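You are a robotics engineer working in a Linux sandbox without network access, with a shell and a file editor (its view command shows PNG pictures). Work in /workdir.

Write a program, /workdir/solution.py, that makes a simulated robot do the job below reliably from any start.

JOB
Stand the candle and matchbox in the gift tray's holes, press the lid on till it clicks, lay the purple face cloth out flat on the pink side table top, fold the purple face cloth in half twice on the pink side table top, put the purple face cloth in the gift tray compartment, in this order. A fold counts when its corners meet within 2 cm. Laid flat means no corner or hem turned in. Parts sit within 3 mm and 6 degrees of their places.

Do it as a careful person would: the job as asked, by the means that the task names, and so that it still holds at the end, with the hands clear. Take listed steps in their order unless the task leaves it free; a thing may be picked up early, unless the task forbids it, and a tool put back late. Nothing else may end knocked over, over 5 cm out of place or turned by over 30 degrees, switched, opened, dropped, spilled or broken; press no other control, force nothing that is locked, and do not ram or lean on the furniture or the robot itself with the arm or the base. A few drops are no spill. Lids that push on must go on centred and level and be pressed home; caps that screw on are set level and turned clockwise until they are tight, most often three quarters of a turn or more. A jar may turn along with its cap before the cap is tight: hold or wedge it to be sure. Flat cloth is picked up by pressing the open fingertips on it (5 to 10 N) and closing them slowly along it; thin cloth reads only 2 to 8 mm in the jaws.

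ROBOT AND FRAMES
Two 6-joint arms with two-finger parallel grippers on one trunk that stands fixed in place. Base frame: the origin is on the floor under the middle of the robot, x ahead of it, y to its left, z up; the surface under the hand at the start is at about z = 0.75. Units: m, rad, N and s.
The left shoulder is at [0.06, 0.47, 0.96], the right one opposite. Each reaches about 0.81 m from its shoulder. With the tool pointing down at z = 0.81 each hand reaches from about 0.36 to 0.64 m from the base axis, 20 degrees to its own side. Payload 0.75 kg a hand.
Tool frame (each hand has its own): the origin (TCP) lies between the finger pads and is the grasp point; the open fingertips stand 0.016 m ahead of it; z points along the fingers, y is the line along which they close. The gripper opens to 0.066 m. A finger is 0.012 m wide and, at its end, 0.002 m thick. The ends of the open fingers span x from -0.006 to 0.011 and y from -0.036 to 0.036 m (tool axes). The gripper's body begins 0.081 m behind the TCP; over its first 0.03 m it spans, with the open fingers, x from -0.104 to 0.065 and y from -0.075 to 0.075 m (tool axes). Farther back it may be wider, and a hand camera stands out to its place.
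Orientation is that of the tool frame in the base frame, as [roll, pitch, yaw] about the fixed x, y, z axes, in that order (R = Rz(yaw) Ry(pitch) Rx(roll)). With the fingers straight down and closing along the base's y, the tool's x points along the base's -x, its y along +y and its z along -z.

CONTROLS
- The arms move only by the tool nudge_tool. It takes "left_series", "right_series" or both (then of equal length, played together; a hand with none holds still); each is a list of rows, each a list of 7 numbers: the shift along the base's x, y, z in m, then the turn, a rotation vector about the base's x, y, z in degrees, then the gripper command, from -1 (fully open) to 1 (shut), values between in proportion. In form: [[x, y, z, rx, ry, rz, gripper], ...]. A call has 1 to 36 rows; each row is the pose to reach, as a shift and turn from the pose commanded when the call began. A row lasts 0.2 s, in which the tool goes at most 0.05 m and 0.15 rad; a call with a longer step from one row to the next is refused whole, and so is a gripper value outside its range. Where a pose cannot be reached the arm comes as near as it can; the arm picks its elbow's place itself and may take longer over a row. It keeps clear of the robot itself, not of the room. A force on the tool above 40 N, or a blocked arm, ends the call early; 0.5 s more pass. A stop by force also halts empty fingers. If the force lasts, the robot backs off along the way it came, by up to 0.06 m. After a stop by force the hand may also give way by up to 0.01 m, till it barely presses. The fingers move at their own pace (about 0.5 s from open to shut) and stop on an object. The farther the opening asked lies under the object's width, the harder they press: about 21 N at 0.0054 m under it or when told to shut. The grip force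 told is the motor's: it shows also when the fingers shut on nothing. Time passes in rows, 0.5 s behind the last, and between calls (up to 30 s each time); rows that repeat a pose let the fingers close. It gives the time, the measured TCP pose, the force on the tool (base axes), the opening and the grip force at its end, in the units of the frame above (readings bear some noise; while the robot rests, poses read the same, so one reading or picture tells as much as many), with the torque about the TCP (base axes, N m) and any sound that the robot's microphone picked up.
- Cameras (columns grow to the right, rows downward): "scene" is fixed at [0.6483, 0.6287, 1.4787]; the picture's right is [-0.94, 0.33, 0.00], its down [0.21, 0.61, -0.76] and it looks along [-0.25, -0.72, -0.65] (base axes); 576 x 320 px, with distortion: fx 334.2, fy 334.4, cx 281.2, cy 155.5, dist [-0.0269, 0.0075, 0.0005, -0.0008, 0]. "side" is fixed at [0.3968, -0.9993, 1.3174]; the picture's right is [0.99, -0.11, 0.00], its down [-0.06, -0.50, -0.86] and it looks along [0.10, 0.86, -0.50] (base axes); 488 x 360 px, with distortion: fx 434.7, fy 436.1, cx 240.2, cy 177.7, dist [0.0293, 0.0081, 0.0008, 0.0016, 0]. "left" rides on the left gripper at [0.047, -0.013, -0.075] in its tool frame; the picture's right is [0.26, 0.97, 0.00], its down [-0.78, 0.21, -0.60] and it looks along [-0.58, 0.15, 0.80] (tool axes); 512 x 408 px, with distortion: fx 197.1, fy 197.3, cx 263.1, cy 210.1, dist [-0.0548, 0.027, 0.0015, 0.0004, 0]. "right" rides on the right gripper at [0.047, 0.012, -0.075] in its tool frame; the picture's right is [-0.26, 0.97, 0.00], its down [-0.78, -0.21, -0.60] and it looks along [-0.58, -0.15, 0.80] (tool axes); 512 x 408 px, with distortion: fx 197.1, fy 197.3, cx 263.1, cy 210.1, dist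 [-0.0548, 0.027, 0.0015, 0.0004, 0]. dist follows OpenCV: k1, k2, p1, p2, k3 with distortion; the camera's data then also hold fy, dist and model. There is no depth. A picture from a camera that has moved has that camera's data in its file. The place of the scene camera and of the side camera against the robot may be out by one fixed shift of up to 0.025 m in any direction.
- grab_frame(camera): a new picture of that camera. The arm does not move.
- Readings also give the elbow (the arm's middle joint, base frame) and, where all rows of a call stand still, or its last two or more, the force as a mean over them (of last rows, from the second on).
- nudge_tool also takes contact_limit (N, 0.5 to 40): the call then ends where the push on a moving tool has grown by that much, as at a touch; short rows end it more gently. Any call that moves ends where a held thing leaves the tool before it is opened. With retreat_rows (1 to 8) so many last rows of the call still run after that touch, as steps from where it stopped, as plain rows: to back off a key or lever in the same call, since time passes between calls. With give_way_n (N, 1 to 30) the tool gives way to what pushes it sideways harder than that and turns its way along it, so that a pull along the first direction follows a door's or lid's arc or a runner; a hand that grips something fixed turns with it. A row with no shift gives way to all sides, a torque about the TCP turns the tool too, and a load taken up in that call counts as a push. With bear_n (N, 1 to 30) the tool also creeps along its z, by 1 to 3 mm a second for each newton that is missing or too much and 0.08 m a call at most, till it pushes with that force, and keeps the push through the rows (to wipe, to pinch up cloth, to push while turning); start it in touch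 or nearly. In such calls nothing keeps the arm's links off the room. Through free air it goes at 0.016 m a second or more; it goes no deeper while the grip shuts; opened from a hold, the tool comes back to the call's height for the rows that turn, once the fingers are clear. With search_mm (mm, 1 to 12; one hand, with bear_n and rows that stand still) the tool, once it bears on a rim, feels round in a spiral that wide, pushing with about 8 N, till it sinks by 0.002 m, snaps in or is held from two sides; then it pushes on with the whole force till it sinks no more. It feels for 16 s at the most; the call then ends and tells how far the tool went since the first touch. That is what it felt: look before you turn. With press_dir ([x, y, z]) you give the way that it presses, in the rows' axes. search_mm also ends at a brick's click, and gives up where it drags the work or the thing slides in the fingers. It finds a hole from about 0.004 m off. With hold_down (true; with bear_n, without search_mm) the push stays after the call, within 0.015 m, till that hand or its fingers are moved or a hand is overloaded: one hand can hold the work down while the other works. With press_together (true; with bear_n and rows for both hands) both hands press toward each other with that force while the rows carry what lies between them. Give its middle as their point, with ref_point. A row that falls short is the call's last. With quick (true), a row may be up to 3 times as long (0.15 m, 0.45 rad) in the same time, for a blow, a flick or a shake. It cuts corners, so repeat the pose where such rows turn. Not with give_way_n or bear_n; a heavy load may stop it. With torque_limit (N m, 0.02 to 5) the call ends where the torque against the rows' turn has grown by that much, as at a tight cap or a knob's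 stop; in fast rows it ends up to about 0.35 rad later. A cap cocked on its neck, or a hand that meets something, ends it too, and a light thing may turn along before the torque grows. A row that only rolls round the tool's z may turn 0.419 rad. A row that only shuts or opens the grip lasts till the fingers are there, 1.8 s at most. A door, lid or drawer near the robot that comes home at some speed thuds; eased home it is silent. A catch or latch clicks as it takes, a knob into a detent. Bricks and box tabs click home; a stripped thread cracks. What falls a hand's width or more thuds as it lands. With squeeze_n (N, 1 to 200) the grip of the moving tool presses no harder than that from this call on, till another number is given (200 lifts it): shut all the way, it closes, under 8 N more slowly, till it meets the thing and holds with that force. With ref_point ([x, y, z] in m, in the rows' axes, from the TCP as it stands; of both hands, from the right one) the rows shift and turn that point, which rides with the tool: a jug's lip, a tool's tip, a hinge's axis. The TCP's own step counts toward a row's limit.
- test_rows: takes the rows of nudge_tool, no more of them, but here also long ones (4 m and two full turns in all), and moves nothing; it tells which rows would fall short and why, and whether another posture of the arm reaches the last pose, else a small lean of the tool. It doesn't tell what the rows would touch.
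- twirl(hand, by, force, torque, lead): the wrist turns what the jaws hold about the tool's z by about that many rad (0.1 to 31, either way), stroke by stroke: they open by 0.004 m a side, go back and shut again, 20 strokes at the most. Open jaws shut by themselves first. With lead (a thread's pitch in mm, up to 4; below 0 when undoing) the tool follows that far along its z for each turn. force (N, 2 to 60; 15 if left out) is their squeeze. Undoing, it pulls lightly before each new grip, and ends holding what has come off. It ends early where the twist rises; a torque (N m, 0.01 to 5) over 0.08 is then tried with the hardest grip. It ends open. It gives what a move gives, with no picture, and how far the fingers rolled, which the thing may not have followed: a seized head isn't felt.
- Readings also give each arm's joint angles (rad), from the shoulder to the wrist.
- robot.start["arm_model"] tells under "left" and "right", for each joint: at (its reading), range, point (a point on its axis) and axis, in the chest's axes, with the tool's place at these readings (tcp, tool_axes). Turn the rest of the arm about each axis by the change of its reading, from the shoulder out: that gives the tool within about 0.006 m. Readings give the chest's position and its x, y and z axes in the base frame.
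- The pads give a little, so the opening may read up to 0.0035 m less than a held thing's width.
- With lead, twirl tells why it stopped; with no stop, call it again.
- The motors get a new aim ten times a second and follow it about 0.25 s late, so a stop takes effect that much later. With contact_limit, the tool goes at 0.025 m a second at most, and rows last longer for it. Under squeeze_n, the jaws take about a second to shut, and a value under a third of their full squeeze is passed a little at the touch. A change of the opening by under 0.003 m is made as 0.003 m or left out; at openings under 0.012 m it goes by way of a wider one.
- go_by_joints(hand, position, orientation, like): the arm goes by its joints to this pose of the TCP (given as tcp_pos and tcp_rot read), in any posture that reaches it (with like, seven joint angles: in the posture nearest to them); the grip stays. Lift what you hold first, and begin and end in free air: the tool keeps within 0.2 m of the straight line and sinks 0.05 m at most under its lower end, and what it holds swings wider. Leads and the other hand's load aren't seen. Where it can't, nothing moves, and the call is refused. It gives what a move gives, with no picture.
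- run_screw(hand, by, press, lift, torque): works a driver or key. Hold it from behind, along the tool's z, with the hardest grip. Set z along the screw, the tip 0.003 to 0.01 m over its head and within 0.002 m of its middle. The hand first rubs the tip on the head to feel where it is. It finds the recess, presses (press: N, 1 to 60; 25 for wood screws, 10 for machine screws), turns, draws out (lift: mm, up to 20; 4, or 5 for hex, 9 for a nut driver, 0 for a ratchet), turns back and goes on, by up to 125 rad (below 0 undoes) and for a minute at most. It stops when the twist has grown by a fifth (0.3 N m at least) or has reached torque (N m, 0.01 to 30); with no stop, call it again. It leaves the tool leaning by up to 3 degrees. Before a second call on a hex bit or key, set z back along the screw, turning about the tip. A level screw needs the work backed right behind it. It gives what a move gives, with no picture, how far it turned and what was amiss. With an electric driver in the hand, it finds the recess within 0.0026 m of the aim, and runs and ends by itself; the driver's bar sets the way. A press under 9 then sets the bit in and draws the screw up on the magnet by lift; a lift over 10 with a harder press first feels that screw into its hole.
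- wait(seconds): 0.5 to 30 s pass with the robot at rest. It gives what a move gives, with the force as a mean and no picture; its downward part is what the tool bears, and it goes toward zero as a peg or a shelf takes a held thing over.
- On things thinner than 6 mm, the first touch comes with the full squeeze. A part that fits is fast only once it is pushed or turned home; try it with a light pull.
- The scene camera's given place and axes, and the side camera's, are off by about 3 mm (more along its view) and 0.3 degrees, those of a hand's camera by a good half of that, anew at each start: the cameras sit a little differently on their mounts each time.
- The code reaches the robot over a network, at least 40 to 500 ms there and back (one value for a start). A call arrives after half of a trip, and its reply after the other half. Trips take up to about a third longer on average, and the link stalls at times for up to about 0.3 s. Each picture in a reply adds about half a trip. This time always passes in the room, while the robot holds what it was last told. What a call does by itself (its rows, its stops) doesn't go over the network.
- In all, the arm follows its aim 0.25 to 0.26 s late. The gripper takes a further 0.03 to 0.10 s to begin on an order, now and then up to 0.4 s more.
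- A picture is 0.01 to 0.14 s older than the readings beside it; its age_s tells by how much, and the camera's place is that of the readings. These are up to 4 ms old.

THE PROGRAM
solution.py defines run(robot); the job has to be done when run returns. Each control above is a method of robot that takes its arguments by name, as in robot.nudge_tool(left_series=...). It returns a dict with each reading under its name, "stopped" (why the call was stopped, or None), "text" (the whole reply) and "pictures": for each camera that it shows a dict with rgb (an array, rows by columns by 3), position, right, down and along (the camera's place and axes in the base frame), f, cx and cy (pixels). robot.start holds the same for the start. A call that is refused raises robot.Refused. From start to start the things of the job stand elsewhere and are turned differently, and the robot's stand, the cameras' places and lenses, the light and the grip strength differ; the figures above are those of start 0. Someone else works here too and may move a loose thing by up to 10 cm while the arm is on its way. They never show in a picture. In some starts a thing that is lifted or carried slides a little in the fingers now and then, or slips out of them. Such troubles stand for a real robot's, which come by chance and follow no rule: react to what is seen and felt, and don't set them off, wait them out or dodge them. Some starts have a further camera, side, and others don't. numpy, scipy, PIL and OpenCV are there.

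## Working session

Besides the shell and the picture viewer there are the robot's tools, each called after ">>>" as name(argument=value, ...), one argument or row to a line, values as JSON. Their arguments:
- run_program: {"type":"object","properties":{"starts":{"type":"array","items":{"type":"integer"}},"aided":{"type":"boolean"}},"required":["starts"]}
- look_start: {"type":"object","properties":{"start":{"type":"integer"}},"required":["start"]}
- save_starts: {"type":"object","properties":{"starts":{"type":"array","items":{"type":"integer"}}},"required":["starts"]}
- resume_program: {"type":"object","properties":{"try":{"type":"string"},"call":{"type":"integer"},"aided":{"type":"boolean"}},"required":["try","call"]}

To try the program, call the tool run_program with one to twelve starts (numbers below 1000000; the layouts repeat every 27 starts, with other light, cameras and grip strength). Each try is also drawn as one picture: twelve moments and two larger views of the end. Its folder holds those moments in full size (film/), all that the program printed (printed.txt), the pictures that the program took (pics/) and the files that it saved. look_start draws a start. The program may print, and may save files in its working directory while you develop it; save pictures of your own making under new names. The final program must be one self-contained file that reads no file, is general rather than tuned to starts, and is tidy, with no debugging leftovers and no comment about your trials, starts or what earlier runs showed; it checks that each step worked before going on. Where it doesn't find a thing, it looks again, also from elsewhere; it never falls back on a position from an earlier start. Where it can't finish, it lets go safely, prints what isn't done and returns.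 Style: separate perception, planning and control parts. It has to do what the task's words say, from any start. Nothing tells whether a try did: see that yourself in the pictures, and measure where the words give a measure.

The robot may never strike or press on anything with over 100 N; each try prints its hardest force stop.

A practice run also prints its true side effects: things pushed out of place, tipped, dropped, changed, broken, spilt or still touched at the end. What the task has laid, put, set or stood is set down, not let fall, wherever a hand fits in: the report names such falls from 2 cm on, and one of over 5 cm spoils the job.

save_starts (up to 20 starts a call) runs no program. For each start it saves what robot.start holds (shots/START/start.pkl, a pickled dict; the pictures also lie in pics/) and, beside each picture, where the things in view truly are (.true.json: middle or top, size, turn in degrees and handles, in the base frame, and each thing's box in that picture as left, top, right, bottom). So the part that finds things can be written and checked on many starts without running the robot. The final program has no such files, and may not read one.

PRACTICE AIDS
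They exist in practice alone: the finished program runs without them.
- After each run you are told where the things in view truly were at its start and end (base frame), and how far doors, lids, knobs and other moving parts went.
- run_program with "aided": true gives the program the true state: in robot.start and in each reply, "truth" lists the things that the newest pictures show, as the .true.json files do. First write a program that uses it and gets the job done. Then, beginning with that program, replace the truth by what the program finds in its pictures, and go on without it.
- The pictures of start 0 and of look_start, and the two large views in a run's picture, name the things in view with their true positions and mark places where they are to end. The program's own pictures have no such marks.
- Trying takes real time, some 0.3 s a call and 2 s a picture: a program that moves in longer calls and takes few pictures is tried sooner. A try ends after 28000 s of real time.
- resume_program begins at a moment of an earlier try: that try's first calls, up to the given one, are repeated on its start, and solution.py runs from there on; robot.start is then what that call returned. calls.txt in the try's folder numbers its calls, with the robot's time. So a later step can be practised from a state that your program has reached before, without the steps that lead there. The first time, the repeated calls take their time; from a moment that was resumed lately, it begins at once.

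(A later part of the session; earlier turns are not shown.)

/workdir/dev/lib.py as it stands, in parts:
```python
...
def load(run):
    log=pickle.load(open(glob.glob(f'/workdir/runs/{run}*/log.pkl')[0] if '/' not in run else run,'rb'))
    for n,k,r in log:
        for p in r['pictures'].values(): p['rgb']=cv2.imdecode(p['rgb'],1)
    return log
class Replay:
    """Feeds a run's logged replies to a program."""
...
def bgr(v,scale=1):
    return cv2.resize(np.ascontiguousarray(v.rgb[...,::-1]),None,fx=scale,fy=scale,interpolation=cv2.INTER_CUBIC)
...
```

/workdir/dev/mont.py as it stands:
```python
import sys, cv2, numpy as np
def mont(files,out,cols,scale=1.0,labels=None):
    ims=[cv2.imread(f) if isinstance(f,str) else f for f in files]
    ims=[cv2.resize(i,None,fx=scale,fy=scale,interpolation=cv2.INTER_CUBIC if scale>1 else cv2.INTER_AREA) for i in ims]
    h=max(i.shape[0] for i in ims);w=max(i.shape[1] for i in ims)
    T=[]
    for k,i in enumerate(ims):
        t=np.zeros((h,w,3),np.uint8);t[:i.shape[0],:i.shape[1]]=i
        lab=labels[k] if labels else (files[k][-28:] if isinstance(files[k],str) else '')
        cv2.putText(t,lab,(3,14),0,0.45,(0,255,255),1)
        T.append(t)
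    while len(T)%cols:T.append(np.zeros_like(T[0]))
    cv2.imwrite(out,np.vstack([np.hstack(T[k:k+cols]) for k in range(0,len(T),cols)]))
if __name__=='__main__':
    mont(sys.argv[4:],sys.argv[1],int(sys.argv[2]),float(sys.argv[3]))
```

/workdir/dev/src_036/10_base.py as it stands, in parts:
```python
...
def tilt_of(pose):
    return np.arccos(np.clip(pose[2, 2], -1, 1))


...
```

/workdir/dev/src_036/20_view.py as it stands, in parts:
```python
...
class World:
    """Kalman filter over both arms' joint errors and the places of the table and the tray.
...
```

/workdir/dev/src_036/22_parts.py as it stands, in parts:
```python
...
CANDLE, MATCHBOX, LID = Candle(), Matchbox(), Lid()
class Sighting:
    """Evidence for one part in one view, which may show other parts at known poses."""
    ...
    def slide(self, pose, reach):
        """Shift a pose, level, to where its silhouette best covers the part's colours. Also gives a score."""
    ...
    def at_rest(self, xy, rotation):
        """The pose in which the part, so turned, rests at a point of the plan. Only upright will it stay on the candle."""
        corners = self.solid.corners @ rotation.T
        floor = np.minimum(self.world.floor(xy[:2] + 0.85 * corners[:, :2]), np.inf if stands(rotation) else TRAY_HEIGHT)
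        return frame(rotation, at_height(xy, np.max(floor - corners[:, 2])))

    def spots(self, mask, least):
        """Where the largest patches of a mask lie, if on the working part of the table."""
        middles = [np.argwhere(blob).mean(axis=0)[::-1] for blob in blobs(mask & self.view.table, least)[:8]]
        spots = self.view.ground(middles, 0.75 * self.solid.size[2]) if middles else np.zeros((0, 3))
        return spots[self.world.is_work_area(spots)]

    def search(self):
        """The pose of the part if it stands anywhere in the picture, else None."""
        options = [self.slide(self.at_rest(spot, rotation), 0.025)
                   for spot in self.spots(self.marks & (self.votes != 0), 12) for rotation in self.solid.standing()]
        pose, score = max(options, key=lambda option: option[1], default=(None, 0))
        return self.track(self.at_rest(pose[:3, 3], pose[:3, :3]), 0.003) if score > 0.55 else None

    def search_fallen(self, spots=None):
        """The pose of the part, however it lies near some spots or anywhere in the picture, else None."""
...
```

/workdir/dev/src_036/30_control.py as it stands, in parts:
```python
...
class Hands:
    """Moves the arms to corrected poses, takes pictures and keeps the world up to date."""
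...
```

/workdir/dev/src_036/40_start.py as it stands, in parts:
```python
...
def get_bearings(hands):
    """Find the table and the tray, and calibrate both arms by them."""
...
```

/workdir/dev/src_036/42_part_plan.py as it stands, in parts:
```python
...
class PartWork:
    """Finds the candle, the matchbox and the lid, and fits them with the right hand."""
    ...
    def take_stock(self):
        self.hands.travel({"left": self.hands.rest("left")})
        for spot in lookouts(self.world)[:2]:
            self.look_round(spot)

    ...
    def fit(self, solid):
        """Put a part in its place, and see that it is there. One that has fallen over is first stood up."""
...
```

```bash
cd /workdir; cat dev/src/22_parts.py; ls runs/036_start109/ runs/036_start109/pics | head -40; cat runs/036_start109/notes.txt 2>/dev/null | head -30
```

```text
class Solid:
    """A convex part about its middle: its shape and its colours. One without contrasts goes by any edge."""

    name, size, corners, is_round, least_score = "", None, None, True, 0.7
    contrast = inner_contrast = None

    def colours(self, view, plain):
        """Masks of the colour that gives the part away, and of all that it may show."""
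        raise NotImplementedError

    def hull(self, view, pose):
        """The corners that make up the silhouette, in their order."""
        corners = carry(pose, self.corners)
        return corners[cv2.convexHull(view.project(corners).astype(np.float32), returnPoints=False)[:, 0]]

    def silhouette(self, view, pose):
        return view.region(self.hull(view, pose))

    def inner_edges(self, eye):
        """Points on the border of the telling colour inside the silhouette, with their outward directions."""
        return np.zeros((2, 0, 3))

    def edges(self, view, pose):
        """Points, tangents and outward directions of edges, and which of them lie inside the silhouette."""
        hull = self.hull(view, pose)
        runs = np.roll(hull, -1, axis=0) - hull
        counts = np.maximum(1, np.linalg.norm(view.project(hull + runs) - view.project(hull), axis=1) // 2.5).astype(int)
        shares = np.concatenate([(np.arange(count) + 0.5) / count for count in counts])[:, None]
        hull, runs = np.repeat(hull, counts, axis=0), np.repeat(runs, counts, axis=0)
        points = hull + shares * runs
        inner, outwards = self.inner_edges(carry(invert(pose), view.pose[:3, 3]))
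        return (np.r_[points, carry(pose, inner)], np.r_[unit(runs), np.cross(UP, outwards) @ pose[:3, :3].T],
                np.r_[unit(points - pose[:3, 3]), outwards @ pose[:3, :3].T], np.arange(len(points) + len(inner)) >= len(points))

    def lowest(self, pose):
        return carry(pose, self.corners)[:, 2].min()

    def standing(self):
        """The rotations in which it may stand, in steps."""
        return [turn(UP * yaw) for yaw in ([0] if self.is_round else np.radians(np.arange(0, 180, 12)))]

    def fallen(self):
        """The rotations in which it may lie or lean, in steps."""
        return [turn(UP * yaw) @ turn(axis * tilt) for axis in np.eye(3)[:1 if self.is_round else 2]
                for tilt in np.radians([22, 42, 65, 90]) for yaw in np.radians(np.arange(0, 360, 15))]

    def misfit(self, view, pose):
        """How far the colours in the silhouette speak against a pose, from 0 to 1."""
        return 0.0

    def sunk(self, depth):
        """What shows of the part when its foot is that deep in a hole."""
        rest = copy(self)
        rest.corners = np.maximum(self.corners, [-1, -1, depth - self.size[2] / 2])
        return rest

    def resting(self, xy, rotation, height=0.0):
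        """The pose in which the part, so turned, rests at a height over the table."""
        return frame(rotation, at_height(xy, height - self.lowest(frame(rotation))))


def circle(radius, z):
    return np.c_[radius * heading(np.linspace(0, 2 * np.pi, 72, endpoint=False)).T, np.full(72, z)]


class Candle(Solid):
    name, size, least_score = "candle", np.array([0.056, 0.056, 0.052]), 0.45
    contrast, inner_contrast = (0.5, 1.0, 0.0, 0.0), (0.3, -1.0, 0.0, 0.0)
    corners = np.r_[circle(0.0276, -0.026), circle(0.028, 0.0127), circle(0.0261, 0.026)]
    bore, wax_top = 0.0248, 0.0178

    def colours(self, view, plain):
        return view.wax, ~plain & ~view.card

    def inner_edges(self, eye):
        """The border of the wax as seen through the tin's mouth."""
        levels, rings = (self.wax_top, self.size[2] / 2), []
        for z, other in (levels, levels[::-1]):
            ring = circle(self.bore, z)
            through = eye + (ring - eye) * (other - eye[2]) / (z - eye[2])
            rings.append(ring[(np.hypot(*through[:, :2].T) < self.bore) & (eye[2] > levels[1])])
        ring = np.concatenate(rings)
        return ring, unit(ring * [1, 1, 0])

    def misfit(self, view, pose):
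        border = carry(pose, self.inner_edges(carry(invert(pose), view.pose[:3, 3]))[0])
        wax = np.zeros(view.wax.shape, np.uint8)
        if len(border):
            cv2.fillConvexPoly(wax, cv2.convexHull(np.int32(np.round(view.project(border)))), 1)
        shown = self.silhouette(view, pose) & ~view.hidden
        return np.sum((wax != view.wax) & shown) / (1 + shown.sum())


class Lid(Solid):
    name, size = "lid", np.array([0.058, 0.058, 0.016])
    contrast = inner_contrast = (0.0, 1.0, 0.0, 0.0)
    corners = np.r_[circle(0.0284, -0.008), circle(0.0288, 0.0073)]

    def colours(self, view, plain):
        """It mirrors the lamp as white and the table as copper."""
        redness, blueness, light = view.colour[:3]
        metal = view.gold | (redness > 0.42) & (blueness < -0.1) & ~view.dark
        return metal, metal | view.yellow & ~plain | (light > 0.35) & ~view.pink


class Matchbox(Solid):
    name, size, is_round, least_score = "matchbox", np.array([0.053, 0.015, 0.037]), False, 0.9
    corners = np.r_[np.c_[rectangle([1, 1]), [-1] * 4], np.c_[rectangle([1, 1]), [1] * 4]] * size / 2

    def colours(self, view, plain):
        return view.card, ~plain & ~view.gold & ~view.wax

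    def inner_edges(self, eye):
        """Where the dark top meets the pale end that faces the eye."""
        out = np.array([np.sign(eye[0]), 0, 0])
        across = np.linspace(-0.8, 0.8, 16 * int(abs(eye[0]) > 0.6 * self.size[0]))
        return (out + UP + np.outer(across, [0, 1, 0])) * self.size / 2, np.tile(out, (len(across), 1))

    def misfit(self, view, pose):
        """It has to show some card, and its pale lettering lies in the upper half of a face."""
        card, eye = view.card[self.silhouette(view, pose)], carry(invert(pose), view.pose[:3, 3])
        line = np.linspace([-0.018, 0.0075, 0.0075], [0.018, 0.0075, 0.0075], 30) * [1, np.sign(eye[1]), 1]
        upper, lower = (sample(view.colour[2], view.project(carry(pose, line * [1, 1, way]))).mean() for way in (1, -1))
        return 0.5 * (card.sum() < 0.08 * len(card)) + 0.1 * (lower > upper + 0.05)


CANDLE, MATCHBOX, LID = Candle(), Matchbox(), Lid()


class Sighting:
    """Evidence for one part in one view, which may show other parts at known poses."""

    TUMBLED = [0.005, 0.005, 0.002, 0.1, 0.1, 0.1]

    def __init__(self, view, solid, world, others=()):
        self.view, self.solid, self.world = copy(view), solid, world
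        plain = view.pink | view.purple | (view.yellow & ~view.gold & world.tray_mask(view, 0.002))
        self.marks, own = solid.colours(view, plain)
        for other, pose in others:
            own &= self.marks | ~grown(other.silhouette(view, pose), 2)
        self.votes = np.float32(np.where(own, 1, -1) * ~view.hidden)
        if solid.contrast is None:
            self.view.hidden = np.zeros_like(view.hidden)

    def slide(self, pose, reach):
        """Shift a pose, level, to where its silhouette best covers the part's colours. Also gives a score."""
        view = self.view
        outline = view.project(self.solid.hull(view, pose))
        middle = view.project(pose[:3, 3])
        scale = view.focal[0] / np.linalg.norm(pose[:3, 3] - view.pose[:3, 3])
        band, reach = int(0.003 * scale) + 2, int(reach * scale) + 1
        low = np.floor(outline.min(axis=0)) - band
        size = np.minimum(outline.max(axis=0) - low, 500).astype(int) + band + 2
        inside = cv2.fillConvexPoly(np.zeros(size[::-1], np.uint8), np.int32(16 * (outline - low)), 1, shift=4) > 0
        kernel = np.float32(np.where(inside, 1, -1) * grown(inside, band))
        patch = cv2.warpAffine(self.votes, np.c_[np.eye(2), reach - low], tuple(map(int, size + 2 * reach)))
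        _, score, _, best = cv2.minMaxLoc(cv2.matchTemplate(patch, kernel, cv2.TM_CCORR))
        place = view.ground(middle + best - reach, pose[2, 3] - TABLE_Z)[0]
        return frame(pose[:3, :3], place), score / np.abs(kernel).sum()

    def refine(self, pose, spread, radii, axes=np.eye(3)):
        """Move the part's edges onto those of the picture; spread says how far it may shift along and turn about some axes.

        Returns the pose and the share of its visible edges that lie on one.
        """
        view, solid, start, stiffness = self.view, self.solid, pose, np.kron(np.eye(2), axes) / spread
        prior = stiffness @ stiffness.T
        for radius in radii:
            edges = solid.edges(view, pose)
            points, tangents, outwards, inner = (values[view.sees(edges[0])] for values in edges)
            if len(points) < 12:
                return pose, 0.0
            normals = view.normals(points, tangents, outwards)
            contrast = solid.contrast and np.where(inner[:, None], solid.inner_contrast, solid.contrast)
            pixels, found = view.find_edges(points, normals, radius, contrast)
            if solid.contrast:
                found &= np.where(inner, sample(self.marks, pixels - 2 * normals) > 0.5,
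                                  sample(self.votes, pixels + 2.5 * normals) < 0)
            local = carry(invert(pose), points)
            for _ in range(3):
                points = carry(pose, local)
                errors = np.sum((view.project(points) - pixels) * normals, axis=1)
                slopes = view.slopes(points, normals)
                jacobian = np.c_[slopes, np.cross(points - pose[:3, 3], slopes)]
                weighted = jacobian.T * found * robust_weights(errors, 0.7 * radius) / 1.5 ** 2
                pull = weighted @ errors + prior @ twist_between(start, pose)
                pose = twisted(pose, -np.linalg.solve(weighted @ jacobian + prior, pull))
        return pose, np.mean(found & (np.abs(errors) < 1.2))

    def track(self, pose, reach, least=0.45):
        """The part's pose if it stands within reach of where it did, else None."""
        pose, score = self.slide(pose, reach)
        spread = [0.005, 0.005, 1e-4, 1e-4, 1e-4, 1e-4 if self.solid.is_round else 0.15]
        pose, share = self.refine(pose, spread if stands(pose) else self.TUMBLED, (6, 4, 3, 2))
        return pose if score > 0.85 or score > 0.4 and share > least else None

    def seems_reversed(self, pose):
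        """Whether the part's colours show its top at the other end."""
        pose = self.slide(pose, 0.012)[0]
        return self.solid.misfit(self.view, pose) > self.solid.misfit(self.view, upside_down(pose)) + 0.04

    def in_jaws(self, pose, tool):
        """The pose of a held part, which can only have slid and swung between the pads."""
        spread = [0.003, 0.0003, 0.003, 0.005, 0.06, 0.005]
        best, share = self.refine(pose, spread, (3, 2), tool[:3, :3])
        for x, z, swing in product((-0.004, 0, 0.004), (0, 0.004, 0.008), (-0.2, 0, 0.2)) if share < 0.7 else []:
            moved = tool @ frame(turn([0, swing, 0]), (x, 0, z)) @ invert(tool) @ pose
            other, other_share = self.refine(moved, spread, (6, 3, 2), tool[:3, :3])
            if other_share > share + 0.15:
                best, share = other, other_share - 0.15
        return best

    def at_rest(self, xy, rotation):
        """The pose in which the part, so turned, rests at a point of the plan. Only upright will it stay on the candle."""
        corners = self.solid.corners @ rotation.T
        floor = np.minimum(self.world.floor(xy[:2] + 0.85 * corners[:, :2]), np.inf if stands(rotation) else TRAY_HEIGHT)
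        return frame(rotation, at_height(xy, np.max(floor - corners[:, 2])))

    def spots(self, mask, least):
        """Where the largest patches of a mask lie, if on the working part of the table."""
        middles = [np.argwhere(blob).mean(axis=0)[::-1] for blob in blobs(mask & self.view.table, least)[:8]]
        spots = self.view.ground(middles, 0.75 * self.solid.size[2]) if middles else np.zeros((0, 3))
        return spots[self.world.is_work_area(spots)]

    def search(self):
        """The pose of the part if it stands anywhere in the picture, else None."""
        options = [self.slide(self.at_rest(spot, rotation), 0.025)
                   for spot in self.spots(self.marks & (self.votes != 0), 12) for rotation in self.solid.standing()]
        pose, score = max(options, key=lambda option: option[1], default=(None, 0))
        return self.track(self.at_rest(pose[:3, 3], pose[:3, :3]), 0.003) if score > 0.55 else None

    def search_fallen(self, spots=None):
        """The pose of the part, however it lies near some spots or anywhere in the picture, else None."""
        view, solid, options, best = self.view, self.solid, [], (self.solid.least_score, None)
        if spots is None:
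            smooth = cv2.GaussianBlur(self.votes, (0, 0), 4)
            spots = self.spots(grown(smooth > np.maximum(0.1, cv2.dilate(smooth, np.ones((31, 31))) - 0.1), 2), 1)
        for spot, rotation in product(spots, solid.standing() + solid.fallen()):
            pose = frame(rotation, spot)
            for reach in (0.03, 0.008, 0.004):
                pose, score = self.slide(self.at_rest(pose[:3, 3], rotation), reach)
            options.append((score - solid.misfit(view, pose), pose))
        for _, pose in sorted(options, key=lambda option: -option[0])[:12]:
            pose, share = self.refine(pose, self.TUMBLED, (5, 3, 2))
            score = self.slide(pose, 0)[1] - solid.misfit(view, pose) + share / 2
            best = max(best, (score, pose), key=lambda option: option[0])
        if best[1] is None or not stands(best[1]):
            return best[1]
        return self.at_rest(best[1][:3, 3], turn(UP * bearing(best[1][:, 0])))
runs/036_start109/:
calls.txt
film
film.png
log.pkl
pics
printed.txt
solution.py
trace.txt

runs/036_start109/pics:
000_left.json
000_left.png
000_right.json
000_right.png
000_scene.json
000_scene.png
000_side.json
000_side.png
002_left.json
002_left.png
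003_right.json
003_right.png
008_right.json
008_right.png
010_right.json
010_right.png
012_right.json
012_right.png
015_right.json
015_right.png
018_right.json
018_right.png
020_right.json
020_right.png
024_right.json
024_right.png
027_right.json
027_right.png
030_right.json
```

```bash
cd /workdir; grep -v "^SETTLED" runs/036_start109/trace.txt | cut -c1-170 | head -50; ls runs/036_start109/pics/*.png | tail -5; python3 - <<'E'
import cv2,glob,numpy as np
F=sorted(glob.glob('/workdir/runs/036_start109/pics/*_right.png'))[-6:]
I=[cv2.imread(f) for f in F]
for i,f in zip(I,F): cv2.putText(i,f.split('/')[-1],(5,20),0,0.6,(255,255,255),2)
cv2.imwrite('/tmp/m.png',np.vstack([np.hstack(I[:3]),np.hstack(I[3:])]))
E
```

```text
  #1 t4.8 l n18 [ -26.5 -602.2  -52.7] g-1.00 -> [0.3802, -0.0139, 0.9875] F[-5.5, 9.0, -1.7] w0.066 0.1 | r n18 [86.9 10.4  3.6] g-1.00 -> [0.4062, -0.3877, 1.0678] F[-2
  #2 grab_frame {'camera': 'left'}
  #3 grab_frame {'camera': 'right'}
  #4 t9.3 l n12 [ -8.1 375.4 -14.3] g-1.00 -> [0.3749, 0.3537, 0.9762] F[4.1, -2.9, 0.1] w0.066 0.1   
  #5 t10.8 r n4 [ 18.1 -38.2 -32.9] g-1.00 -> [0.4269, -0.4261, 1.0394] F[1.2, 0.1, 1.6] w0.066 0.2   
  #6 grab_frame {'camera': 'right'}
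TRACK matchbox tray 1.00 ('[0.4,-0.3,0,0,0,-39.7]', 'est-true', '[0.5,-0.4,0.5]')
TRACK lid tray 1.00 ('[0.1,0.5,0,0,0,0]', 'est-true', '[0.5,-0.9,0]')
  #7 t13.5 r n8 [115.4 211.1  -4. ] g-1.00 -> [0.539, -0.2153, 1.0269] F[-7.0, -4.1, -3.7] w0.066 0.1   
  #8 grab_frame {'camera': 'right'}
TRACK candle tray 1.00 ('[0.8,0.6,0,0,0,0]', 'est-true', '[1,0.4,0]')
  #9 t15.7 r n5 [-24.  108.3  -3.1] g-1.00 -> [0.5146, -0.11, 1.0206] F[-7.1, -5.6, -2.6] w0.066 0.1   
  #10 grab_frame {'camera': 'right'}
  #11 t19.0 r n11 [ -92.5 -320.3   25.8] g-1.00 -> [0.4251, -0.4258, 1.0506] F[4.9, 1.4, 1.5] w0.066 0.0   
  #12 grab_frame {'camera': 'right'}
TRACK matchbox tray 0.97 ('[1.2,-0.5,0,0,0,-39.3]', 'est-true', '[0.4,-1,0.5]')
TRACK lid tray 0.97 ('[-0.1,0.6,0,0,0,0]', 'est-true', '[0.1,-1.3,0]')
  #13 t21.8 r n8 [123.5 207.9 -24. ] g-1.00 -> [0.5467, -0.2244, 1.0248] F[-5.3, -1.6, -1.3] w0.066 0.1   
  #14 grab_frame {'camera': 'right'}
TRACK candle tray 1.00 ('[0.8,0.4,0,0,0,0]', 'est-true', '[1.2,0.7,0]')
GRASP l0.48 y38 g0.066 r0.045
  #15 t25.0 r n8 [  10.1  151.5 -152.4] g-1.00 -> [0.5547, -0.0721, 0.8717] F[-6.1, -5.1, 0.6] w0.066 0.2   
  #16 grab_frame {'camera': 'right'}
TRACK candle tray 1.00 ('[0.6,0.2,0,0,0,0]', 'est-true', '[1.4,0.7,0]')
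  #17 t26.7 r n3 [ 24.7  11.  -48.8] g-1.00 -> [0.5756, -0.0581, 0.8225] F[-7.6, -5.8, 0.9] w0.066 0.1   
  #18 t27.5 r n1 [3.  0.5 1.1] g-1.00 -> [0.5783, -0.0567, 0.8231] F[-8.7, -5.6, -0.1] w0.066 0.1   
  #19 grab_frame {'camera': 'right'}
TRACK candle tray 1.00 None
  #20 t29.6 r n5 [-26.2 -20.9  71.7] g-1.00 -> [0.5554, -0.0758, 0.882] F[8.0, 7.1, -1.1] w0.066 0.1   
R nopick candle 20
  #21 t31.5 r n6 [-37.3 -31.  146.8] g-1.00 -> [0.523, -0.1081, 1.027] F[0.1, 0.0, -3.5] w0.066 0.0   
  #22 grab_frame {'camera': 'right'}
  #23 t35.4 r n10 [ 214.5 -110.4 -169.3] g-1.00 -> [0.7338, -0.2233, 0.8682] F[-10.5, -2.2, 0.6] w0.066 0.0   
  #24 grab_frame {'camera': 'right'}
R insp ('89/0', '[128,-62,2]')
  #25 t40.3 l n13 [ 19.3   0.5 -13.3] g-1.00 -> [0.3859, 0.3552, 0.964] F[-4.3, 1.1, -1.4] w0.066 0.0 | r n13 [-365.5   13.5  103.7] g-1.00 -> [0.3724, -0.2078, 0.9757] F
runs/036_start109/pics/018_right.png
runs/036_start109/pics/020_right.png
runs/036_start109/pics/024_right.png
runs/036_start109/pics/027_right.png
runs/036_start109/pics/030_right.png
```

View /tmp/m.png

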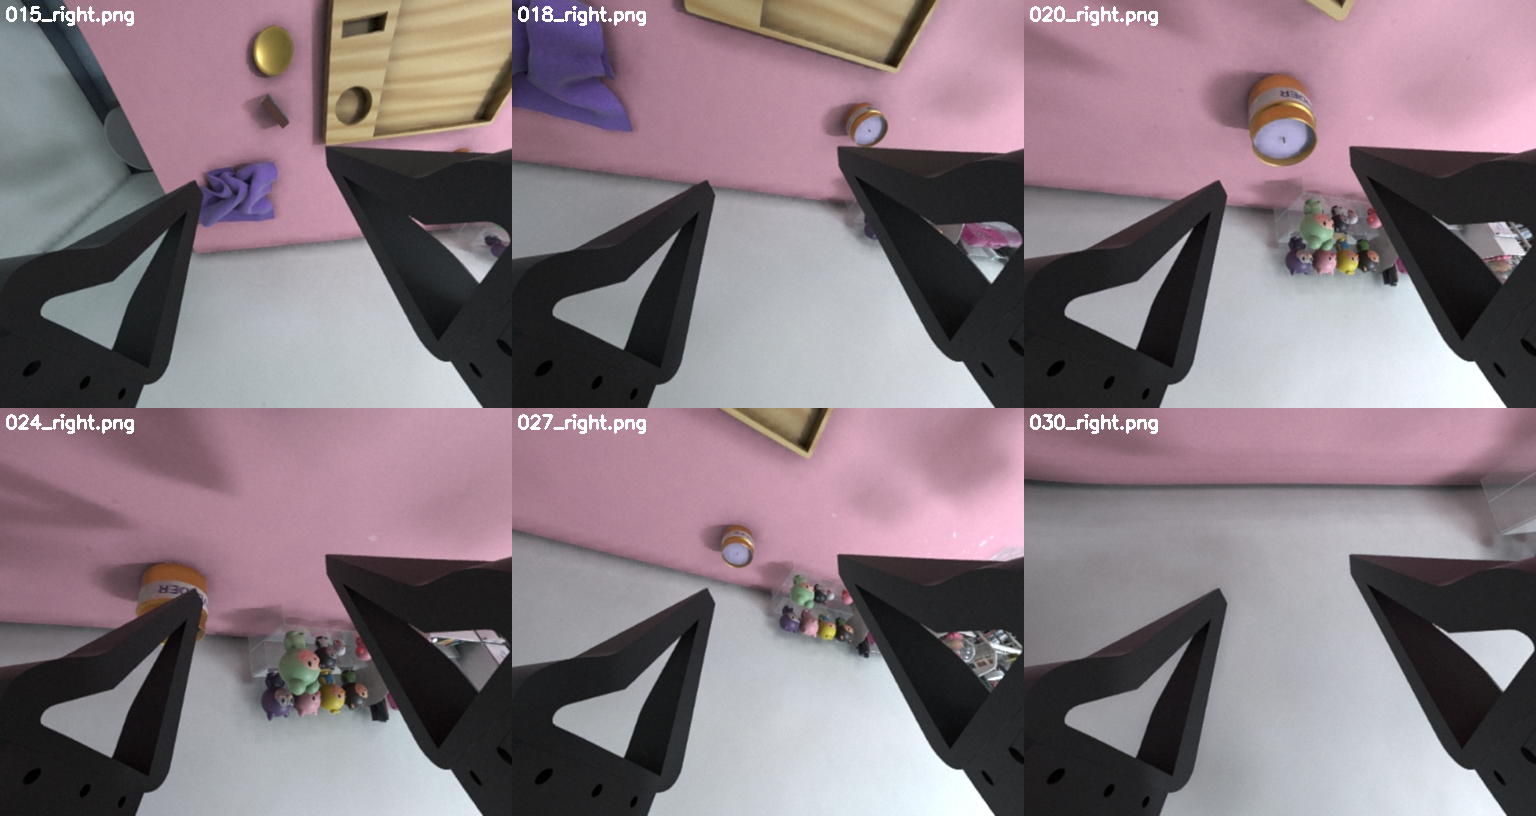

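```bash
cd /workdir; cat dev/src/20_view.py
```

```text
# ======================================================================================
# Perception
# ======================================================================================

# Colours are held as log(red / green), log(blue / green), log(brightness) and the amount of yellow.
# An edge is known by the way in which these change outwards.
PINK = np.array([0.30, 0.05])
RIM_EDGE = np.array([0.0, 0.0, 0.0, -1.0])
FOOT_EDGE = np.array([0.0, 1.0, 0.0, 0.0])
TABLE_EDGE = np.array([-1.0, 0.0, 0.0, 0.0])
FINGER_EDGE = np.array([0.0, 0.0, 0.5, 0.0])


def camera_pose(picture):
    axes = np.transpose([picture["right"], picture["down"], picture["along"]])
    return frame(Rotation.from_matrix(axes).as_matrix(), picture["position"])


def grown(mask, radius):
    disc = cv2.getStructuringElement(cv2.MORPH_ELLIPSE, (2 * radius + 1,) * 2)
    return cv2.dilate(mask.astype(np.uint8), disc) > 0


def shrunk(mask, radius):
    return ~grown(~mask, radius)


def blobs(mask, least):
    """Connected regions of at least that many pixels, the largest first."""
    count, labels, stats, _ = cv2.connectedComponentsWithStats(mask.astype(np.uint8))
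    areas = stats[:, cv2.CC_STAT_AREA]
    return [labels == k for k in sorted(range(1, count), key=lambda k: -areas[k]) if areas[k] >= least]


def sample(image, uv, outside=None):
    mode = dict(mode="nearest") if outside is None else dict(mode="constant", cval=outside)
    return map_coordinates(image, [uv[..., 1], uv[..., 0]], order=1, output=np.float32, **mode)


class View:
    """A picture with its camera: projection, colour classes and edge search."""

    def __init__(self, picture):
        self.rgb = np.asarray(picture["rgb"])
        self.pose = camera_pose(picture)
        self.focal = np.array([picture["f"], picture.get("fy", picture["f"])])
        self.centre = np.array([picture["cx"], picture["cy"]])
        self.distortion = np.array(picture.get("dist", np.zeros(5)), float)
        self.hidden = self.covered = self.table = np.zeros(self.rgb.shape[:2], bool)
        red, green, blue = cv2.split(cv2.GaussianBlur(self.rgb.astype(np.float32), (0, 0), 0.7) + 6)
        self.colour = np.array([np.log(red / green), np.log(blue / green), np.log((red + green + blue) / 3)])
        tint, warmth = np.tensordot([[1, 1.3], [1, -1]], self.colour[:2] - PINK[:, None, None], 1)
        table = (np.abs(tint) < 0.15) & (np.abs(warmth) < 0.38) & (red > 90)
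        if table.mean() > 0.03:
            self.colour[:2] += (PINK - np.median(self.colour[:2, table], axis=1))[:, None, None]
            self.colour[2] -= np.median(self.colour[2, table])
        else:
            self.colour[2] -= np.log(160)
        redness, blueness, light = self.colour
        self.colour = np.array([redness, blueness, light, (PINK[1] - blueness) * np.exp(light)], np.float32)
        self.dark = light < -1.2
        self.pink = (np.hypot(redness - PINK[0], blueness - PINK[1]) < 0.115) & (light > -0.95)
        self.yellow = (blueness < -0.2) & (redness > 0) & (light > -1.5)
        self.gold = (blueness < -0.5) & (redness > 0)
        self.wax = (np.hypot(redness - 0.07, blueness - 0.13) < 0.085) & ~self.dark
        brown = (redness > 0.17) & (np.abs(blueness + 0.1) < 0.12) & (light < -0.6) & ~self.pink
        self.card = brown | (redness < -0.1)
        self.purple = (blueness - redness > 0.0) & (blueness > 0.2) & (redness > 0.04)

    def project(self, points):
        local = carry(invert(self.pose), points)
        x, y = np.moveaxis(local[..., :2] / np.maximum(local[..., 2:], 1e-3), -1, 0)
        k1, k2, p1, p2, k3 = self.distortion
        r2 = np.minimum(x * x + y * y, 3.5)
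        radial = 1 + r2 * (k1 + r2 * (k2 + r2 * k3))
        bent = np.stack([x * radial + 2 * p1 * x * y + p2 * (r2 + 2 * x * x),
                         y * radial + 2 * p2 * x * y + p1 * (r2 + 2 * y * y)], axis=-1)
        return np.clip(bent * self.focal + self.centre, -5000, 5000)

    def ground(self, uv, height=0.0):
        """Where the rays through these pixels meet a level plane over the table."""
        matrix = np.array([[self.focal[0], 0, self.centre[0]], [0, self.focal[1], self.centre[1]], [0, 0, 1]])
        flat = cv2.undistortPointsIter(np.asarray(uv, float).reshape(-1, 1, 2), matrix, self.distortion,
                                       None, None, (cv2.TERM_CRITERIA_COUNT, 20, 0))[:, 0]
        rays = np.c_[flat, np.ones(len(flat))] @ self.pose[:3, :3].T
        return self.pose[:3, 3] + rays * (TABLE_Z + height - self.pose[2, 3]) / np.minimum(rays[:, 2:], -1e-3)

    def sees(self, points):
        return sample(self.hidden, self.project(points), outside=1) < 0.5

    def region(self, outline):
        """Mask of the pixels inside a closed outline in space."""
        ends = np.roll(outline, -1, axis=0)
        dense = np.concatenate([np.linspace(a, b, 24, endpoint=False) for a, b in zip(outline, ends)])
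        mask = np.zeros(self.hidden.shape, np.uint8)
        return cv2.fillPoly(mask, [np.round(self.project(dense)).astype(np.int32)], 1) > 0

    def slopes(self, points, normals):
        """How far each point's image moves along its normal, per metre along x, y and z."""
        moved = self.project(points[:, None] + 1e-5 * np.eye(3)) - self.project(points)[:, None]
        return np.einsum("nkj,nj->nk", moved, normals) / 1e-5

    def normals(self, points, tangents, outwards):
        """Image normals of edges, pointing to the given side."""
        uv = self.project(points)
        along = unit(self.project(points + 1e-4 * tangents) - uv)
        normals = np.c_[along[:, 1], -along[:, 0]]
        return normals * np.sign(np.sum((self.project(points + 1e-4 * outwards) - uv) * normals, axis=1))[:, None]

    def find_edges(self, points, normals, radius, contrast):
        """The strongest colour step near each point, along its normal, and whether there is one.

        Only steps of the given contrast count, or with None any.
        """
        steps = np.arange(-radius - 2.5, radius + 2.6, 0.5)
        uv = self.project(points)
        lines = uv[:, None] + steps[None, :, None] * normals[:, None]
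        across = np.c_[normals[:, 1], -normals[:, 0]][:, None]
        profiles = np.array([sum(sample(channel, lines + k * across) for k in (-1.2, 0, 1.2)) / 3
                             for channel in self.colour])
        change = 2 * gaussian_filter1d(profiles, 1.6, axis=2, order=1, mode="nearest")
        if contrast is None:
            strength = np.linalg.norm(change[:3] * [[[1]], [[1]], [[0.4]]], axis=0)
        else:
            strength = np.einsum("knm,nk->nm", change, np.broadcast_to(contrast, (len(points), 4)))
        strength[sample(self.hidden, lines, outside=1) > 0] = 0
        rank = strength * np.exp(-0.5 * (steps / (1.5 * radius)) ** 2)
        best = 4 + np.argmax(rank[:, 4:-4], axis=1)
        before, peak, after = (strength[np.arange(len(best)), best + k] for k in (-1, 0, 1))
        found = (peak > 0.03) & (np.minimum(before, after) > 0) & (peak > 0.97 * np.maximum(before, after))
        offset = steps[best] + 0.5 * np.clip(0.5 * (before - after) / (before - 2 * peak + after - 1e-9), -1, 1)
        return uv + offset[:, None] * normals, found


def robust_weights(errors, scale):
    return 1 / (1 + (errors / scale) ** 2) ** 2


def finger_outlines(opening):
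    return [FINGER_OUTLINE * [1, sign, 1] + [0, sign * opening / 2, 0] for sign in (1, -1)]


def finger_mask(view, mount, opening):
    """Pixels that the hand's own fingers may cover."""
    pose, view.pose = view.pose, mount
    mask = np.zeros(view.hidden.shape, np.uint8)
    for outline in finger_outlines(opening):
        outer, inner, outer_back, inner_back = view.project(outline)
        far = [outer + 900 * unit(outer_back - outer), inner + 900 * unit(inner_back - inner)]
        cv2.fillPoly(mask, [np.round([inner, outer] + far).astype(np.int32)], 1)
    view.pose = pose
    below = np.arange(len(mask))[:, None] > outer[1] - 12
    return grown((mask > 0) | (view.dark & below & grown(mask, 40)), 3)


def fit_mount(picture, mount, opening):
    """The camera's pose in the tool frame, corrected by where it sees the fingers."""
    view = View(picture)
    points, tangents, outwards = [], [], []
    for outline in finger_outlines(opening):
        for a, b, count in ((0, 2, 12), (0, 1, 4), (1, 3, 12)):
            points += list(outline[a] + np.linspace(0.2, 0.75, count)[:, None] * (outline[b] - outline[a]))
            tangents += [outline[b] - outline[a]] * count
        outwards += list(points[len(outwards):] - outline.mean(axis=0))
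    points, tangents, outwards = np.array(points), np.array(tangents), np.array(outwards)
    view.colour[2] = 2 * np.exp(view.colour[2])
    shift = np.zeros(3)
    for radius in (14, 14, 7, 3, 2):
        view.pose = shifted(mount, shift)
        normals = view.normals(points, tangents, outwards)
        edges, found = view.find_edges(points, normals, radius, FINGER_EDGE)
        for _ in range(3):
            view.pose = shifted(mount, shift)
            errors = np.sum((view.project(points) - edges) * normals, axis=1)
            slopes = -view.slopes(points, normals)
            weighted = slopes.T * found * robust_weights(errors, radius / 1.5)
            prior = np.eye(3) / 0.002 ** 2
            shift = shift - np.linalg.solve(weighted @ slopes + prior, weighted @ errors + prior @ shift)
    return shifted(mount, shift)


def find_rectangle(views, inside, half, height, yaws):
    """Rough x, y and yaw of a rectangle from masks of its colour in several views."""
    cell = 0.008
    xs, ys = np.arange(-0.1, 1.3, cell), np.arange(-1.1, 1.1, cell)
    grid = at_height(np.stack(np.meshgrid(xs, ys, indexing="ij"), axis=-1), height)
    votes = np.zeros(grid.shape[:2], np.float32)
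    for view, mask in zip(views, inside):
        known = ~view.hidden & ~view.dark
        votes += sample(np.where(mask, 1.0, -1.0) * known, view.project(grid), outside=0)
    votes = np.clip(votes, -1, 1)
    reach = np.arange(-np.ceil(np.hypot(*half) / cell) - 4, np.ceil(np.hypot(*half) / cell) + 5) * cell
    offsets = np.stack(np.meshgrid(reach, reach, indexing="ij"), axis=-1)
    best = (-np.inf, None)
    for yaw in yaws:
        beyond = np.max(np.abs(offsets @ turn(UP * yaw)[:2, :2]) - half, axis=-1)
        kernel = np.where(beyond < 0, 1.0, np.where(beyond < 0.03, -1.0, 0.0)) * (beyond > -0.06)
        score = cv2.filter2D(votes, -1, kernel.astype(np.float32), borderType=cv2.BORDER_CONSTANT)
        i, j = np.unravel_index(np.argmax(score), score.shape)
        best = max(best, (score[i, j] / np.abs(kernel).sum(), (xs[i], ys[j], yaw)), key=lambda b: b[0])
    return np.array(best[1]) if best[0] > 0.25 else None


class World:
    """Kalman filter over both arms' joint errors and the places of the table and the tray.

    An arm's error is a fixed offset per joint, a sag that grows with each joint's load, and
    some play that is forgotten as the joints move.
    """

    ARM = {"left": np.arange(0, 15), "right": np.arange(15, 30)}
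    TABLE, TRAY = np.arange(30, 33), np.arange(33, 36)
    OFFSET_SD = np.array([0.015, 0.015, 0.015, 0.05, 0.04, 0.06])
    SAG_SD = np.array([0.008, 0.008, 0.006])
    PLAY_SD = np.array([0.0022, 0.0025, 0.003, 0.004, 0.004, 0.004])

    def __init__(self, start):
        chest = frame(np.transpose(start["chest axes"]), start["chest position"])
        self.linkage = {side: Linkage(start["arm_model"][side], chest) for side in SIDES}
        self.state, self.covariance, self.hole_level = np.zeros(36), np.eye(36), TRAY_FLOOR
        self.angles, self.reading, self.opening, self.upthrust, self.told_mount, self.mount = {}, {}, {}, {}, {}, {}
        for side in SIDES:
            index = self.ARM[side]
            self.covariance[index, index] = np.r_[self.OFFSET_SD, self.SAG_SD, self.PLAY_SD] ** 2
        self.take_readings(start)
        for side in SIDES:
            self._assume_small_tip_error(side)
            picture = start["pictures"][side]
            self.told_mount[side] = invert(self.reading[side]) @ camera_pose(picture)
            self.mount[side] = fit_mount(picture, self.told_mount[side], self.opening[side])

    def _assume_small_tip_error(self, side):
        effect = np.zeros((3, 36))
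        effect[:, self.ARM[side]] = self._corrected(side, self.angles[side], self.reading[side])[1][:3]
        spread = effect @ self.covariance @ effect.T + 0.006 ** 2 * np.eye(3)
        self.covariance -= self.covariance @ effect.T @ np.linalg.solve(spread, effect @ self.covariance)

    def _corrected(self, side, angles, reading):
        """True tool pose for a reading, and how it depends on the arm's part of the state."""
        linkage = self.linkage[side]
        told, jacobian, joints = linkage.forward(angles)
        wrist_load = np.clip(jacobian[2, 4] / 0.03, -1, 1)
        sag = np.zeros((6, 3))
        sag[[1, 2, 4], [0, 1, 2]] = jacobian[2, 1] / 0.4, jacobian[2, 2] / 0.3, wrist_load
        basis = np.c_[np.eye(6), sag, np.eye(6)]
        true = linkage.forward(angles + basis @ self.state[self.ARM[side]])[0]
        return true @ invert(told) @ reading, jacobian @ basis

    def take_readings(self, reply):
        for side in SIDES:
            angles = np.array(reply[side + "_joint angles"])[self.linkage[side].real]
            moved = np.abs(angles - self.angles.get(side, angles))
            kept = np.exp(-moved / 0.25) * np.where(moved > 0.0015, 0.85, 0.99)
            play = self.ARM[side][9:]
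            self.state[play] *= kept
            self.covariance[play] *= kept[:, None]
            self.covariance[:, play] *= kept
            self.covariance[play, play] += (1 - kept ** 2) * self.PLAY_SD ** 2
            self.angles[side] = angles
            rotation = Rotation.from_euler("xyz", reply[side + "_tcp_rot"]).as_matrix()
            self.reading[side] = frame(rotation, reply[side + "_tcp_pos"])
            self.opening[side], self.upthrust[side] = reply[side + "_width"], reply[side + "_wrist_force"][2]

    def tool(self, side):
        return self._corrected(side, self.angles[side], self.reading[side])[0]

    def tip(self, side):
        return carry(self.tool(side), FINGERTIP)

    def felt_height(self, side, height, doubt=0.002):
        """Correct an arm by the height over the table at which its fingers bear on something."""
        tool, effect = self._corrected(side, self.angles[side], self.reading[side])
        lowest = min(carry(tool, FINGER_END), key=lambda point: point[2])
        slope = np.zeros(36)
        slope[self.ARM[side]] = np.r_[UP, np.cross(lowest - tool[:3, 3], UP)] @ effect
        error, spread = lowest[2] - TABLE_Z - height, slope @ self.covariance @ slope + doubt ** 2
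        if abs(error) < 0.012:
            gain = self.covariance @ slope / spread
            self.state -= gain * error
            self.covariance -= spread * np.outer(gain, gain)
        return error

    def reading_for(self, side, pose, angles):
        """What the arm will read when it truly is at a pose, and its joint angles there."""
        angles = self.linkage[side].inverse(pose, angles)
        return invert(self._corrected(side, angles, pose)[0] @ invert(pose)) @ pose, angles

    @property
    def table(self):
        return on_table(*self.state[self.TABLE])

    @property
    def tray(self):
        return on_table(*self.state[self.TRAY])

    def in_tray(self, xy, height=0.0):
        return carry(self.tray, np.r_[xy, height])

    def table_outline(self, inset=0.0, height=0.0):
        return carry(self.table, np.c_[rectangle(TABLE_HALF - inset), np.full(4, height)])

    def floor(self, points):
        """The height over the table of what a thing would lie on at points of the plan."""
        local = carry(invert(self.tray), at_height(points))[..., :2]
        inside = [np.linalg.norm(local - ROUND_HOLE, axis=-1) < HOLE_RADIUS]
        inside += [np.all(np.abs(local - middle) < half, axis=-1)
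                   for middle, half in ((SLOT, SLOT_HALF), (COMPARTMENT, COMPARTMENT_HALF), (0, TRAY_HALF))]
        return np.select(inside, [self.hole_level, TRAY_FLOOR, TRAY_FLOOR, TRAY_HEIGHT])[()]

    def is_work_area(self, points):
        """Which points lie on the part of the table where the loose parts may be."""
        x, y, _ = carry(invert(self.table), points).T
        return (np.abs(x) < TABLE_HALF[0]) & (-TABLE_HALF[1] < y) & (y < 0.2) & ~self.is_cluttered(at_height(points))

    def is_cluttered(self, points):
        """Which points lie among the ornaments, in the wall or in the robot's platform."""
        x, y, z = carry(invert(self.table), points).T
        tops = [(points[:, 0] < PLATFORM[0]) * PLATFORM[1]]
        tops += [(x > from_x) * (y > from_y) * top for from_x, from_y, top in CLUTTER]
        return np.maximum(z, 0) < np.max(tops, axis=0)

    def is_free(self, points):
        """Whether points keep clear of the packed tray and of all that is not part of the job."""
        u, v, z = carry(invert(self.tray), points).T
        over_tray = (np.abs(u) < TRAY_HALF[0] + 0.008) & (np.abs(v) < TRAY_HALF[1] + 0.008)
        over_tray &= np.maximum(np.abs(u), np.abs(v - COMPARTMENT[1])) > COMPARTMENT_HALF - 0.008
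        in_tray = over_tray & (z < np.where(v < ROUND_HOLE[1] + 0.04, 0.07, TRAY_HEIGHT + 0.006))
        return not np.any(in_tray | self.is_cluttered(points))

    def tray_mask(self, view, margin=0.0):
        base = rectangle(TRAY_HALF + margin)
        foot, top = (carry(self.tray, np.c_[base, np.full(4, z)]) for z in (0, TRAY_HEIGHT))
        walls = [np.array([foot[k - 1], foot[k], top[k], top[k - 1]]) for k in range(4)]
        return np.any([view.region(face) for face in [top] + walls], axis=0)

    def guess(self, index, place):
        self.state[index] = place
        self.covariance[index], self.covariance[:, index] = 0, 0
        self.covariance[index, index] = np.array([0.025, 0.025, 0.05]) ** 2

    def find_table(self, views):
        place = find_rectangle(views, [v.pink | v.yellow | v.purple for v in views], TABLE_HALF, 0.0,
                               np.radians([-6, -3, 0, 3, 6]))
        if place is not None:
            self.guess(self.TABLE, place)
        return place is not None

    def find_tray(self, views):
        over = [v.yellow & v.region(self.table_outline(-0.03)) for v in views]
        place = find_rectangle(views, over, TRAY_HALF, TRAY_HEIGHT / 2, np.radians(np.arange(-90, 90, 5)))
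        if place is not None:
            self.guess(self.TRAY, place)
        return place is not None

    def orient_tray(self, view):
        """Turn the tray's frame so that its slot lies where the picture shows one."""
        along = np.linspace(-0.018, 0.018, 7)
        line = np.c_[np.full(7, SLOT[0]), SLOT[1] + along, np.full(7, TRAY_HEIGHT)]
        darkness = []
        for flip in ([1, 1, 1], [-1, -1, 1]):
            inside, beside = (carry(self.tray, (line + [dx, 0, 0]) * flip) for dx in (0, 0.025))
            seen = view.sees(inside).all() and view.sees(beside).all()
            light = [sample(view.colour[2], view.project(points)).mean() for points in (beside, inside)]
            darkness.append(light[0] - light[1] if seen else 0.0)
        if max(darkness) > 0.2 and darkness[1] > darkness[0]:
            self.state[self.TRAY[2]] = wrap(self.state[self.TRAY[2]] + np.pi)
        return max(darkness) > 0.2

    def _edges(self, camera):
        """Points on the outlines of the tray and of the table near it, as a camera sees them.

        Each comes with its tangent and outward direction and the number of its edge, the tray's from 4 on.
        """
        rows = []
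        for first, pose, half, spacing in ((0, self.table, TABLE_HALF, 0.01), (4, self.tray, TRAY_HALF, 0.005)):
            eye, corners = carry(invert(pose), camera[:3, 3]), rectangle(half)
            for k, (a, b) in enumerate(zip(corners, np.roll(corners, -1, axis=0))):
                along = unit(b - a)
                out = np.array([along[1], -along[0]])
                outside = (eye[:2] - a) @ out / eye[2]
                if first and 0.02 < outside < 0.25:
                    continue
                distances = np.arange(0.01, np.linalg.norm(b - a) - 0.008, spacing)[:, None]
                points = carry(pose, np.r_[a, TRAY_HEIGHT * (first and outside < 0.1)] + distances * np.r_[along, 0])
                rows += [np.r_[point, pose[:3, :2] @ along, pose[:3, :2] @ out, first + k] for point in points]
        rows = np.array(rows)
        rows = rows[np.abs(carry(invert(self.table), rows[:, :3] - self.tray[:3, 3] + self.table[:3, 3])[:, 1]) < 0.6]
        return rows[:, :3], rows[:, 3:6], rows[:, 6:9], rows[:, 9].astype(int)

    def hand_view(self, side, picture):
        """A hand's picture as a view, placed by what is known so far."""
        view = View(picture)
        self.reading[side] = view.pose @ invert(self.told_mount[side])
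        view.side, view.angles, view.reading = side, self.angles[side], self.reading[side]
        view.hidden = finger_mask(view, self.mount[side], self.opening[side])
        view.pose = self.tool(side) @ self.mount[side]
        view.table = view.region(self.table_outline(0.012))
        return view

    def _match_edges(self, view, radius):
        """Pair the outlines with a view's edges. Returns a function that gives their normal equations."""
        edges = self._edges(view.pose)
        free = view.sees(edges[0]) & (sample(view.covered | grown(view.purple, 3), view.project(edges[0])) < 0.5)
        points, tangents, outwards, edge = (values[free] for values in edges)
        on_tray, normals = edge >= 4, view.normals(points, tangents, outwards)
        contrast = np.where(points[:, 2:] > TABLE_Z + 0.01, RIM_EDGE, np.where(on_tray[:, None], FOOT_EDGE, TABLE_EDGE))
        pixels, found = view.find_edges(points, normals, radius, contrast)
        inside, outside = (sample(view.pink, pixels + step * normals) > 0.5 for step in (-2.5, 2.5))
        found &= np.where(on_tray, sample(view.yellow, pixels - 2.5 * normals) > 0.5, inside & ~outside)
        variance = 0.4 ** 2 + np.bincount(edge, found, 8)[edge] * np.where(on_tray, 0.08, 0.25) ** 2 + (radius / 8) ** 2
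        local = np.where(on_tray[:, None], carry(invert(self.tray), points), carry(invert(self.table), points))

        def equations():
            tool, effect = self._corrected(view.side, view.angles, view.reading)
            view.pose = tool @ self.mount[view.side]
            now = np.where(on_tray[:, None], carry(self.tray, local), carry(self.table, local))
            errors, slopes = np.sum((view.project(now) - pixels) * normals, axis=1), view.slopes(now, normals)
            jacobian = np.zeros((len(now), 36))
            jacobian[:, self.ARM[view.side]] = -np.c_[slopes, np.cross(now - tool[:3, 3], slopes)] @ effect
            for chosen, index in ((on_tray, self.TRAY), (~on_tray, self.TABLE)):
                spin = np.cross(now - at_height(self.state[index[:2]]), slopes)[:, 2]
                jacobian[:, index] = np.c_[slopes[:, :2], spin] * chosen[:, None]
            good = found & (np.abs(errors) < 1.3)
            view.tray_match, view.table_match = (good[chosen].mean() if chosen.sum() > 25 else 1.0
                                                 for chosen in (on_tray, ~on_tray))
            weighted = jacobian.T * found * robust_weights(errors, 0.6 * radius) / variance
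            return np.c_[weighted @ jacobian, weighted @ errors]

        return equations

    def _without_play(self, system, side):
        """A view's normal equations when the play in its joints is a matter of that view alone."""
        play = self.ARM[side][9:]
        system = system - system[:, play] @ np.linalg.solve(system[np.ix_(play, play)] + np.diag(self.PLAY_SD ** -2), system[play])
        system[play], system[:, play] = 0, 0
        return system

    def register(self, views, radii=(9, 5, 3, 2)):
        """Correct the state, and so the views' poses, by the edges in views from the hands.

        Each view's tray_match then tells what share of the tray's visible outline is where expected.
        """
        prior_state, prior = self.state.copy(), np.linalg.inv(self.covariance)
        for radius in radii:
            for view in views:
                view.pose = self._corrected(view.side, view.angles, view.reading)[0] @ self.mount[view.side]
            matches = [self._match_edges(view, radius) for view in views]
            for _ in range(3):
                systems = [match() for match in matches]
                if len(views) > 1:
                    systems = [self._without_play(system, view.side) for system, view in zip(systems, views)]
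                system = np.c_[prior, prior @ (self.state - prior_state)] + sum(systems)
                self.state -= np.linalg.solve(system[:, :-1], system[:, -1])
        self.covariance = np.linalg.inv(system[:, :-1])
        self.covariance[self.TRAY, self.TRAY] += np.array([2e-4, 2e-4, 1e-3]) ** 2

    def calibrate(self, views):
        """A first fit to several views at once, from far off. Tells whether they agree with it."""
        self.register(views, (32, 32, 24, 16, 12, 8, 5, 4))
        return min(view.tray_match for view in views) > 0.3

    def refind_tray(self, view, overview):
        """Look anew for a tray that does not match a hand's view. Nothing changes unless it then does."""
        before = self.state.copy(), self.covariance.copy(), view.pose
        if self.find_tray([view, overview]):
            yaw = self.TRAY[2]
            self.state[yaw] = before[0][yaw] + wrap(self.state[yaw] - before[0][yaw], np.pi)
            self.register([view], (32, 24, 16, 9, 5, 3, 2))
        if not 0.6 < view.tray_match < 1:
            self.state, self.covariance, view.pose = before
```

```bash
cd /workdir; cat > dev/t97.py <<'E'
exec(open('/workdir/dev/lib.py').read())
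log=load('036_start109'); rb=Replay(log); hands=Hands(rb,World(rb.start)); pw=PartWork(hands)
V=[]; _l=Hands.look
def look(s,*a,**k):
    v=_l(s,*a,**k); V.append((rb.n,v)); return v
Hands.look=look
try: get_bearings(hands); pw.take_stock(); pw.fit(CANDLE)
except Exception as e: print('END',e)
ims=[]
for n,v in V:
    if n not in (10,22,24): continue
    s=Sighting(v,CANDLE,hands.world); sp=s.spots(s.marks&(s.votes!=0),12); print(n,sp,[round(s.slide(s.at_rest(p,np.eye(3)),0.025)[1],2) for p in sp],s.search() is not None)
    p=s.search_fallen(); print('  fallen',None if p is None else (p[:3,3],np.degrees(tilt_of(p))))
    im=bgr(v); im[v.table]=im[v.table]//2+np.uint8([0,60,0]); ims.append(np.vstack([im,np.dstack([np.uint8(s.votes*100+128)]*2+[np.uint8(s.marks*255)])]))
cv2.imwrite('/tmp/m.png',np.hstack(ims))
E
python3 dev/t97.py; cat /tmp/t87.out
```

```text
END the candle is out of reach
10 [] [] False
  fallen None
22 [] [] False
  fallen (array([ 0.79, -0.2 ,  0.79]), np.float64(44.69154905234809))
24 [] [] False
  fallen None
32
```

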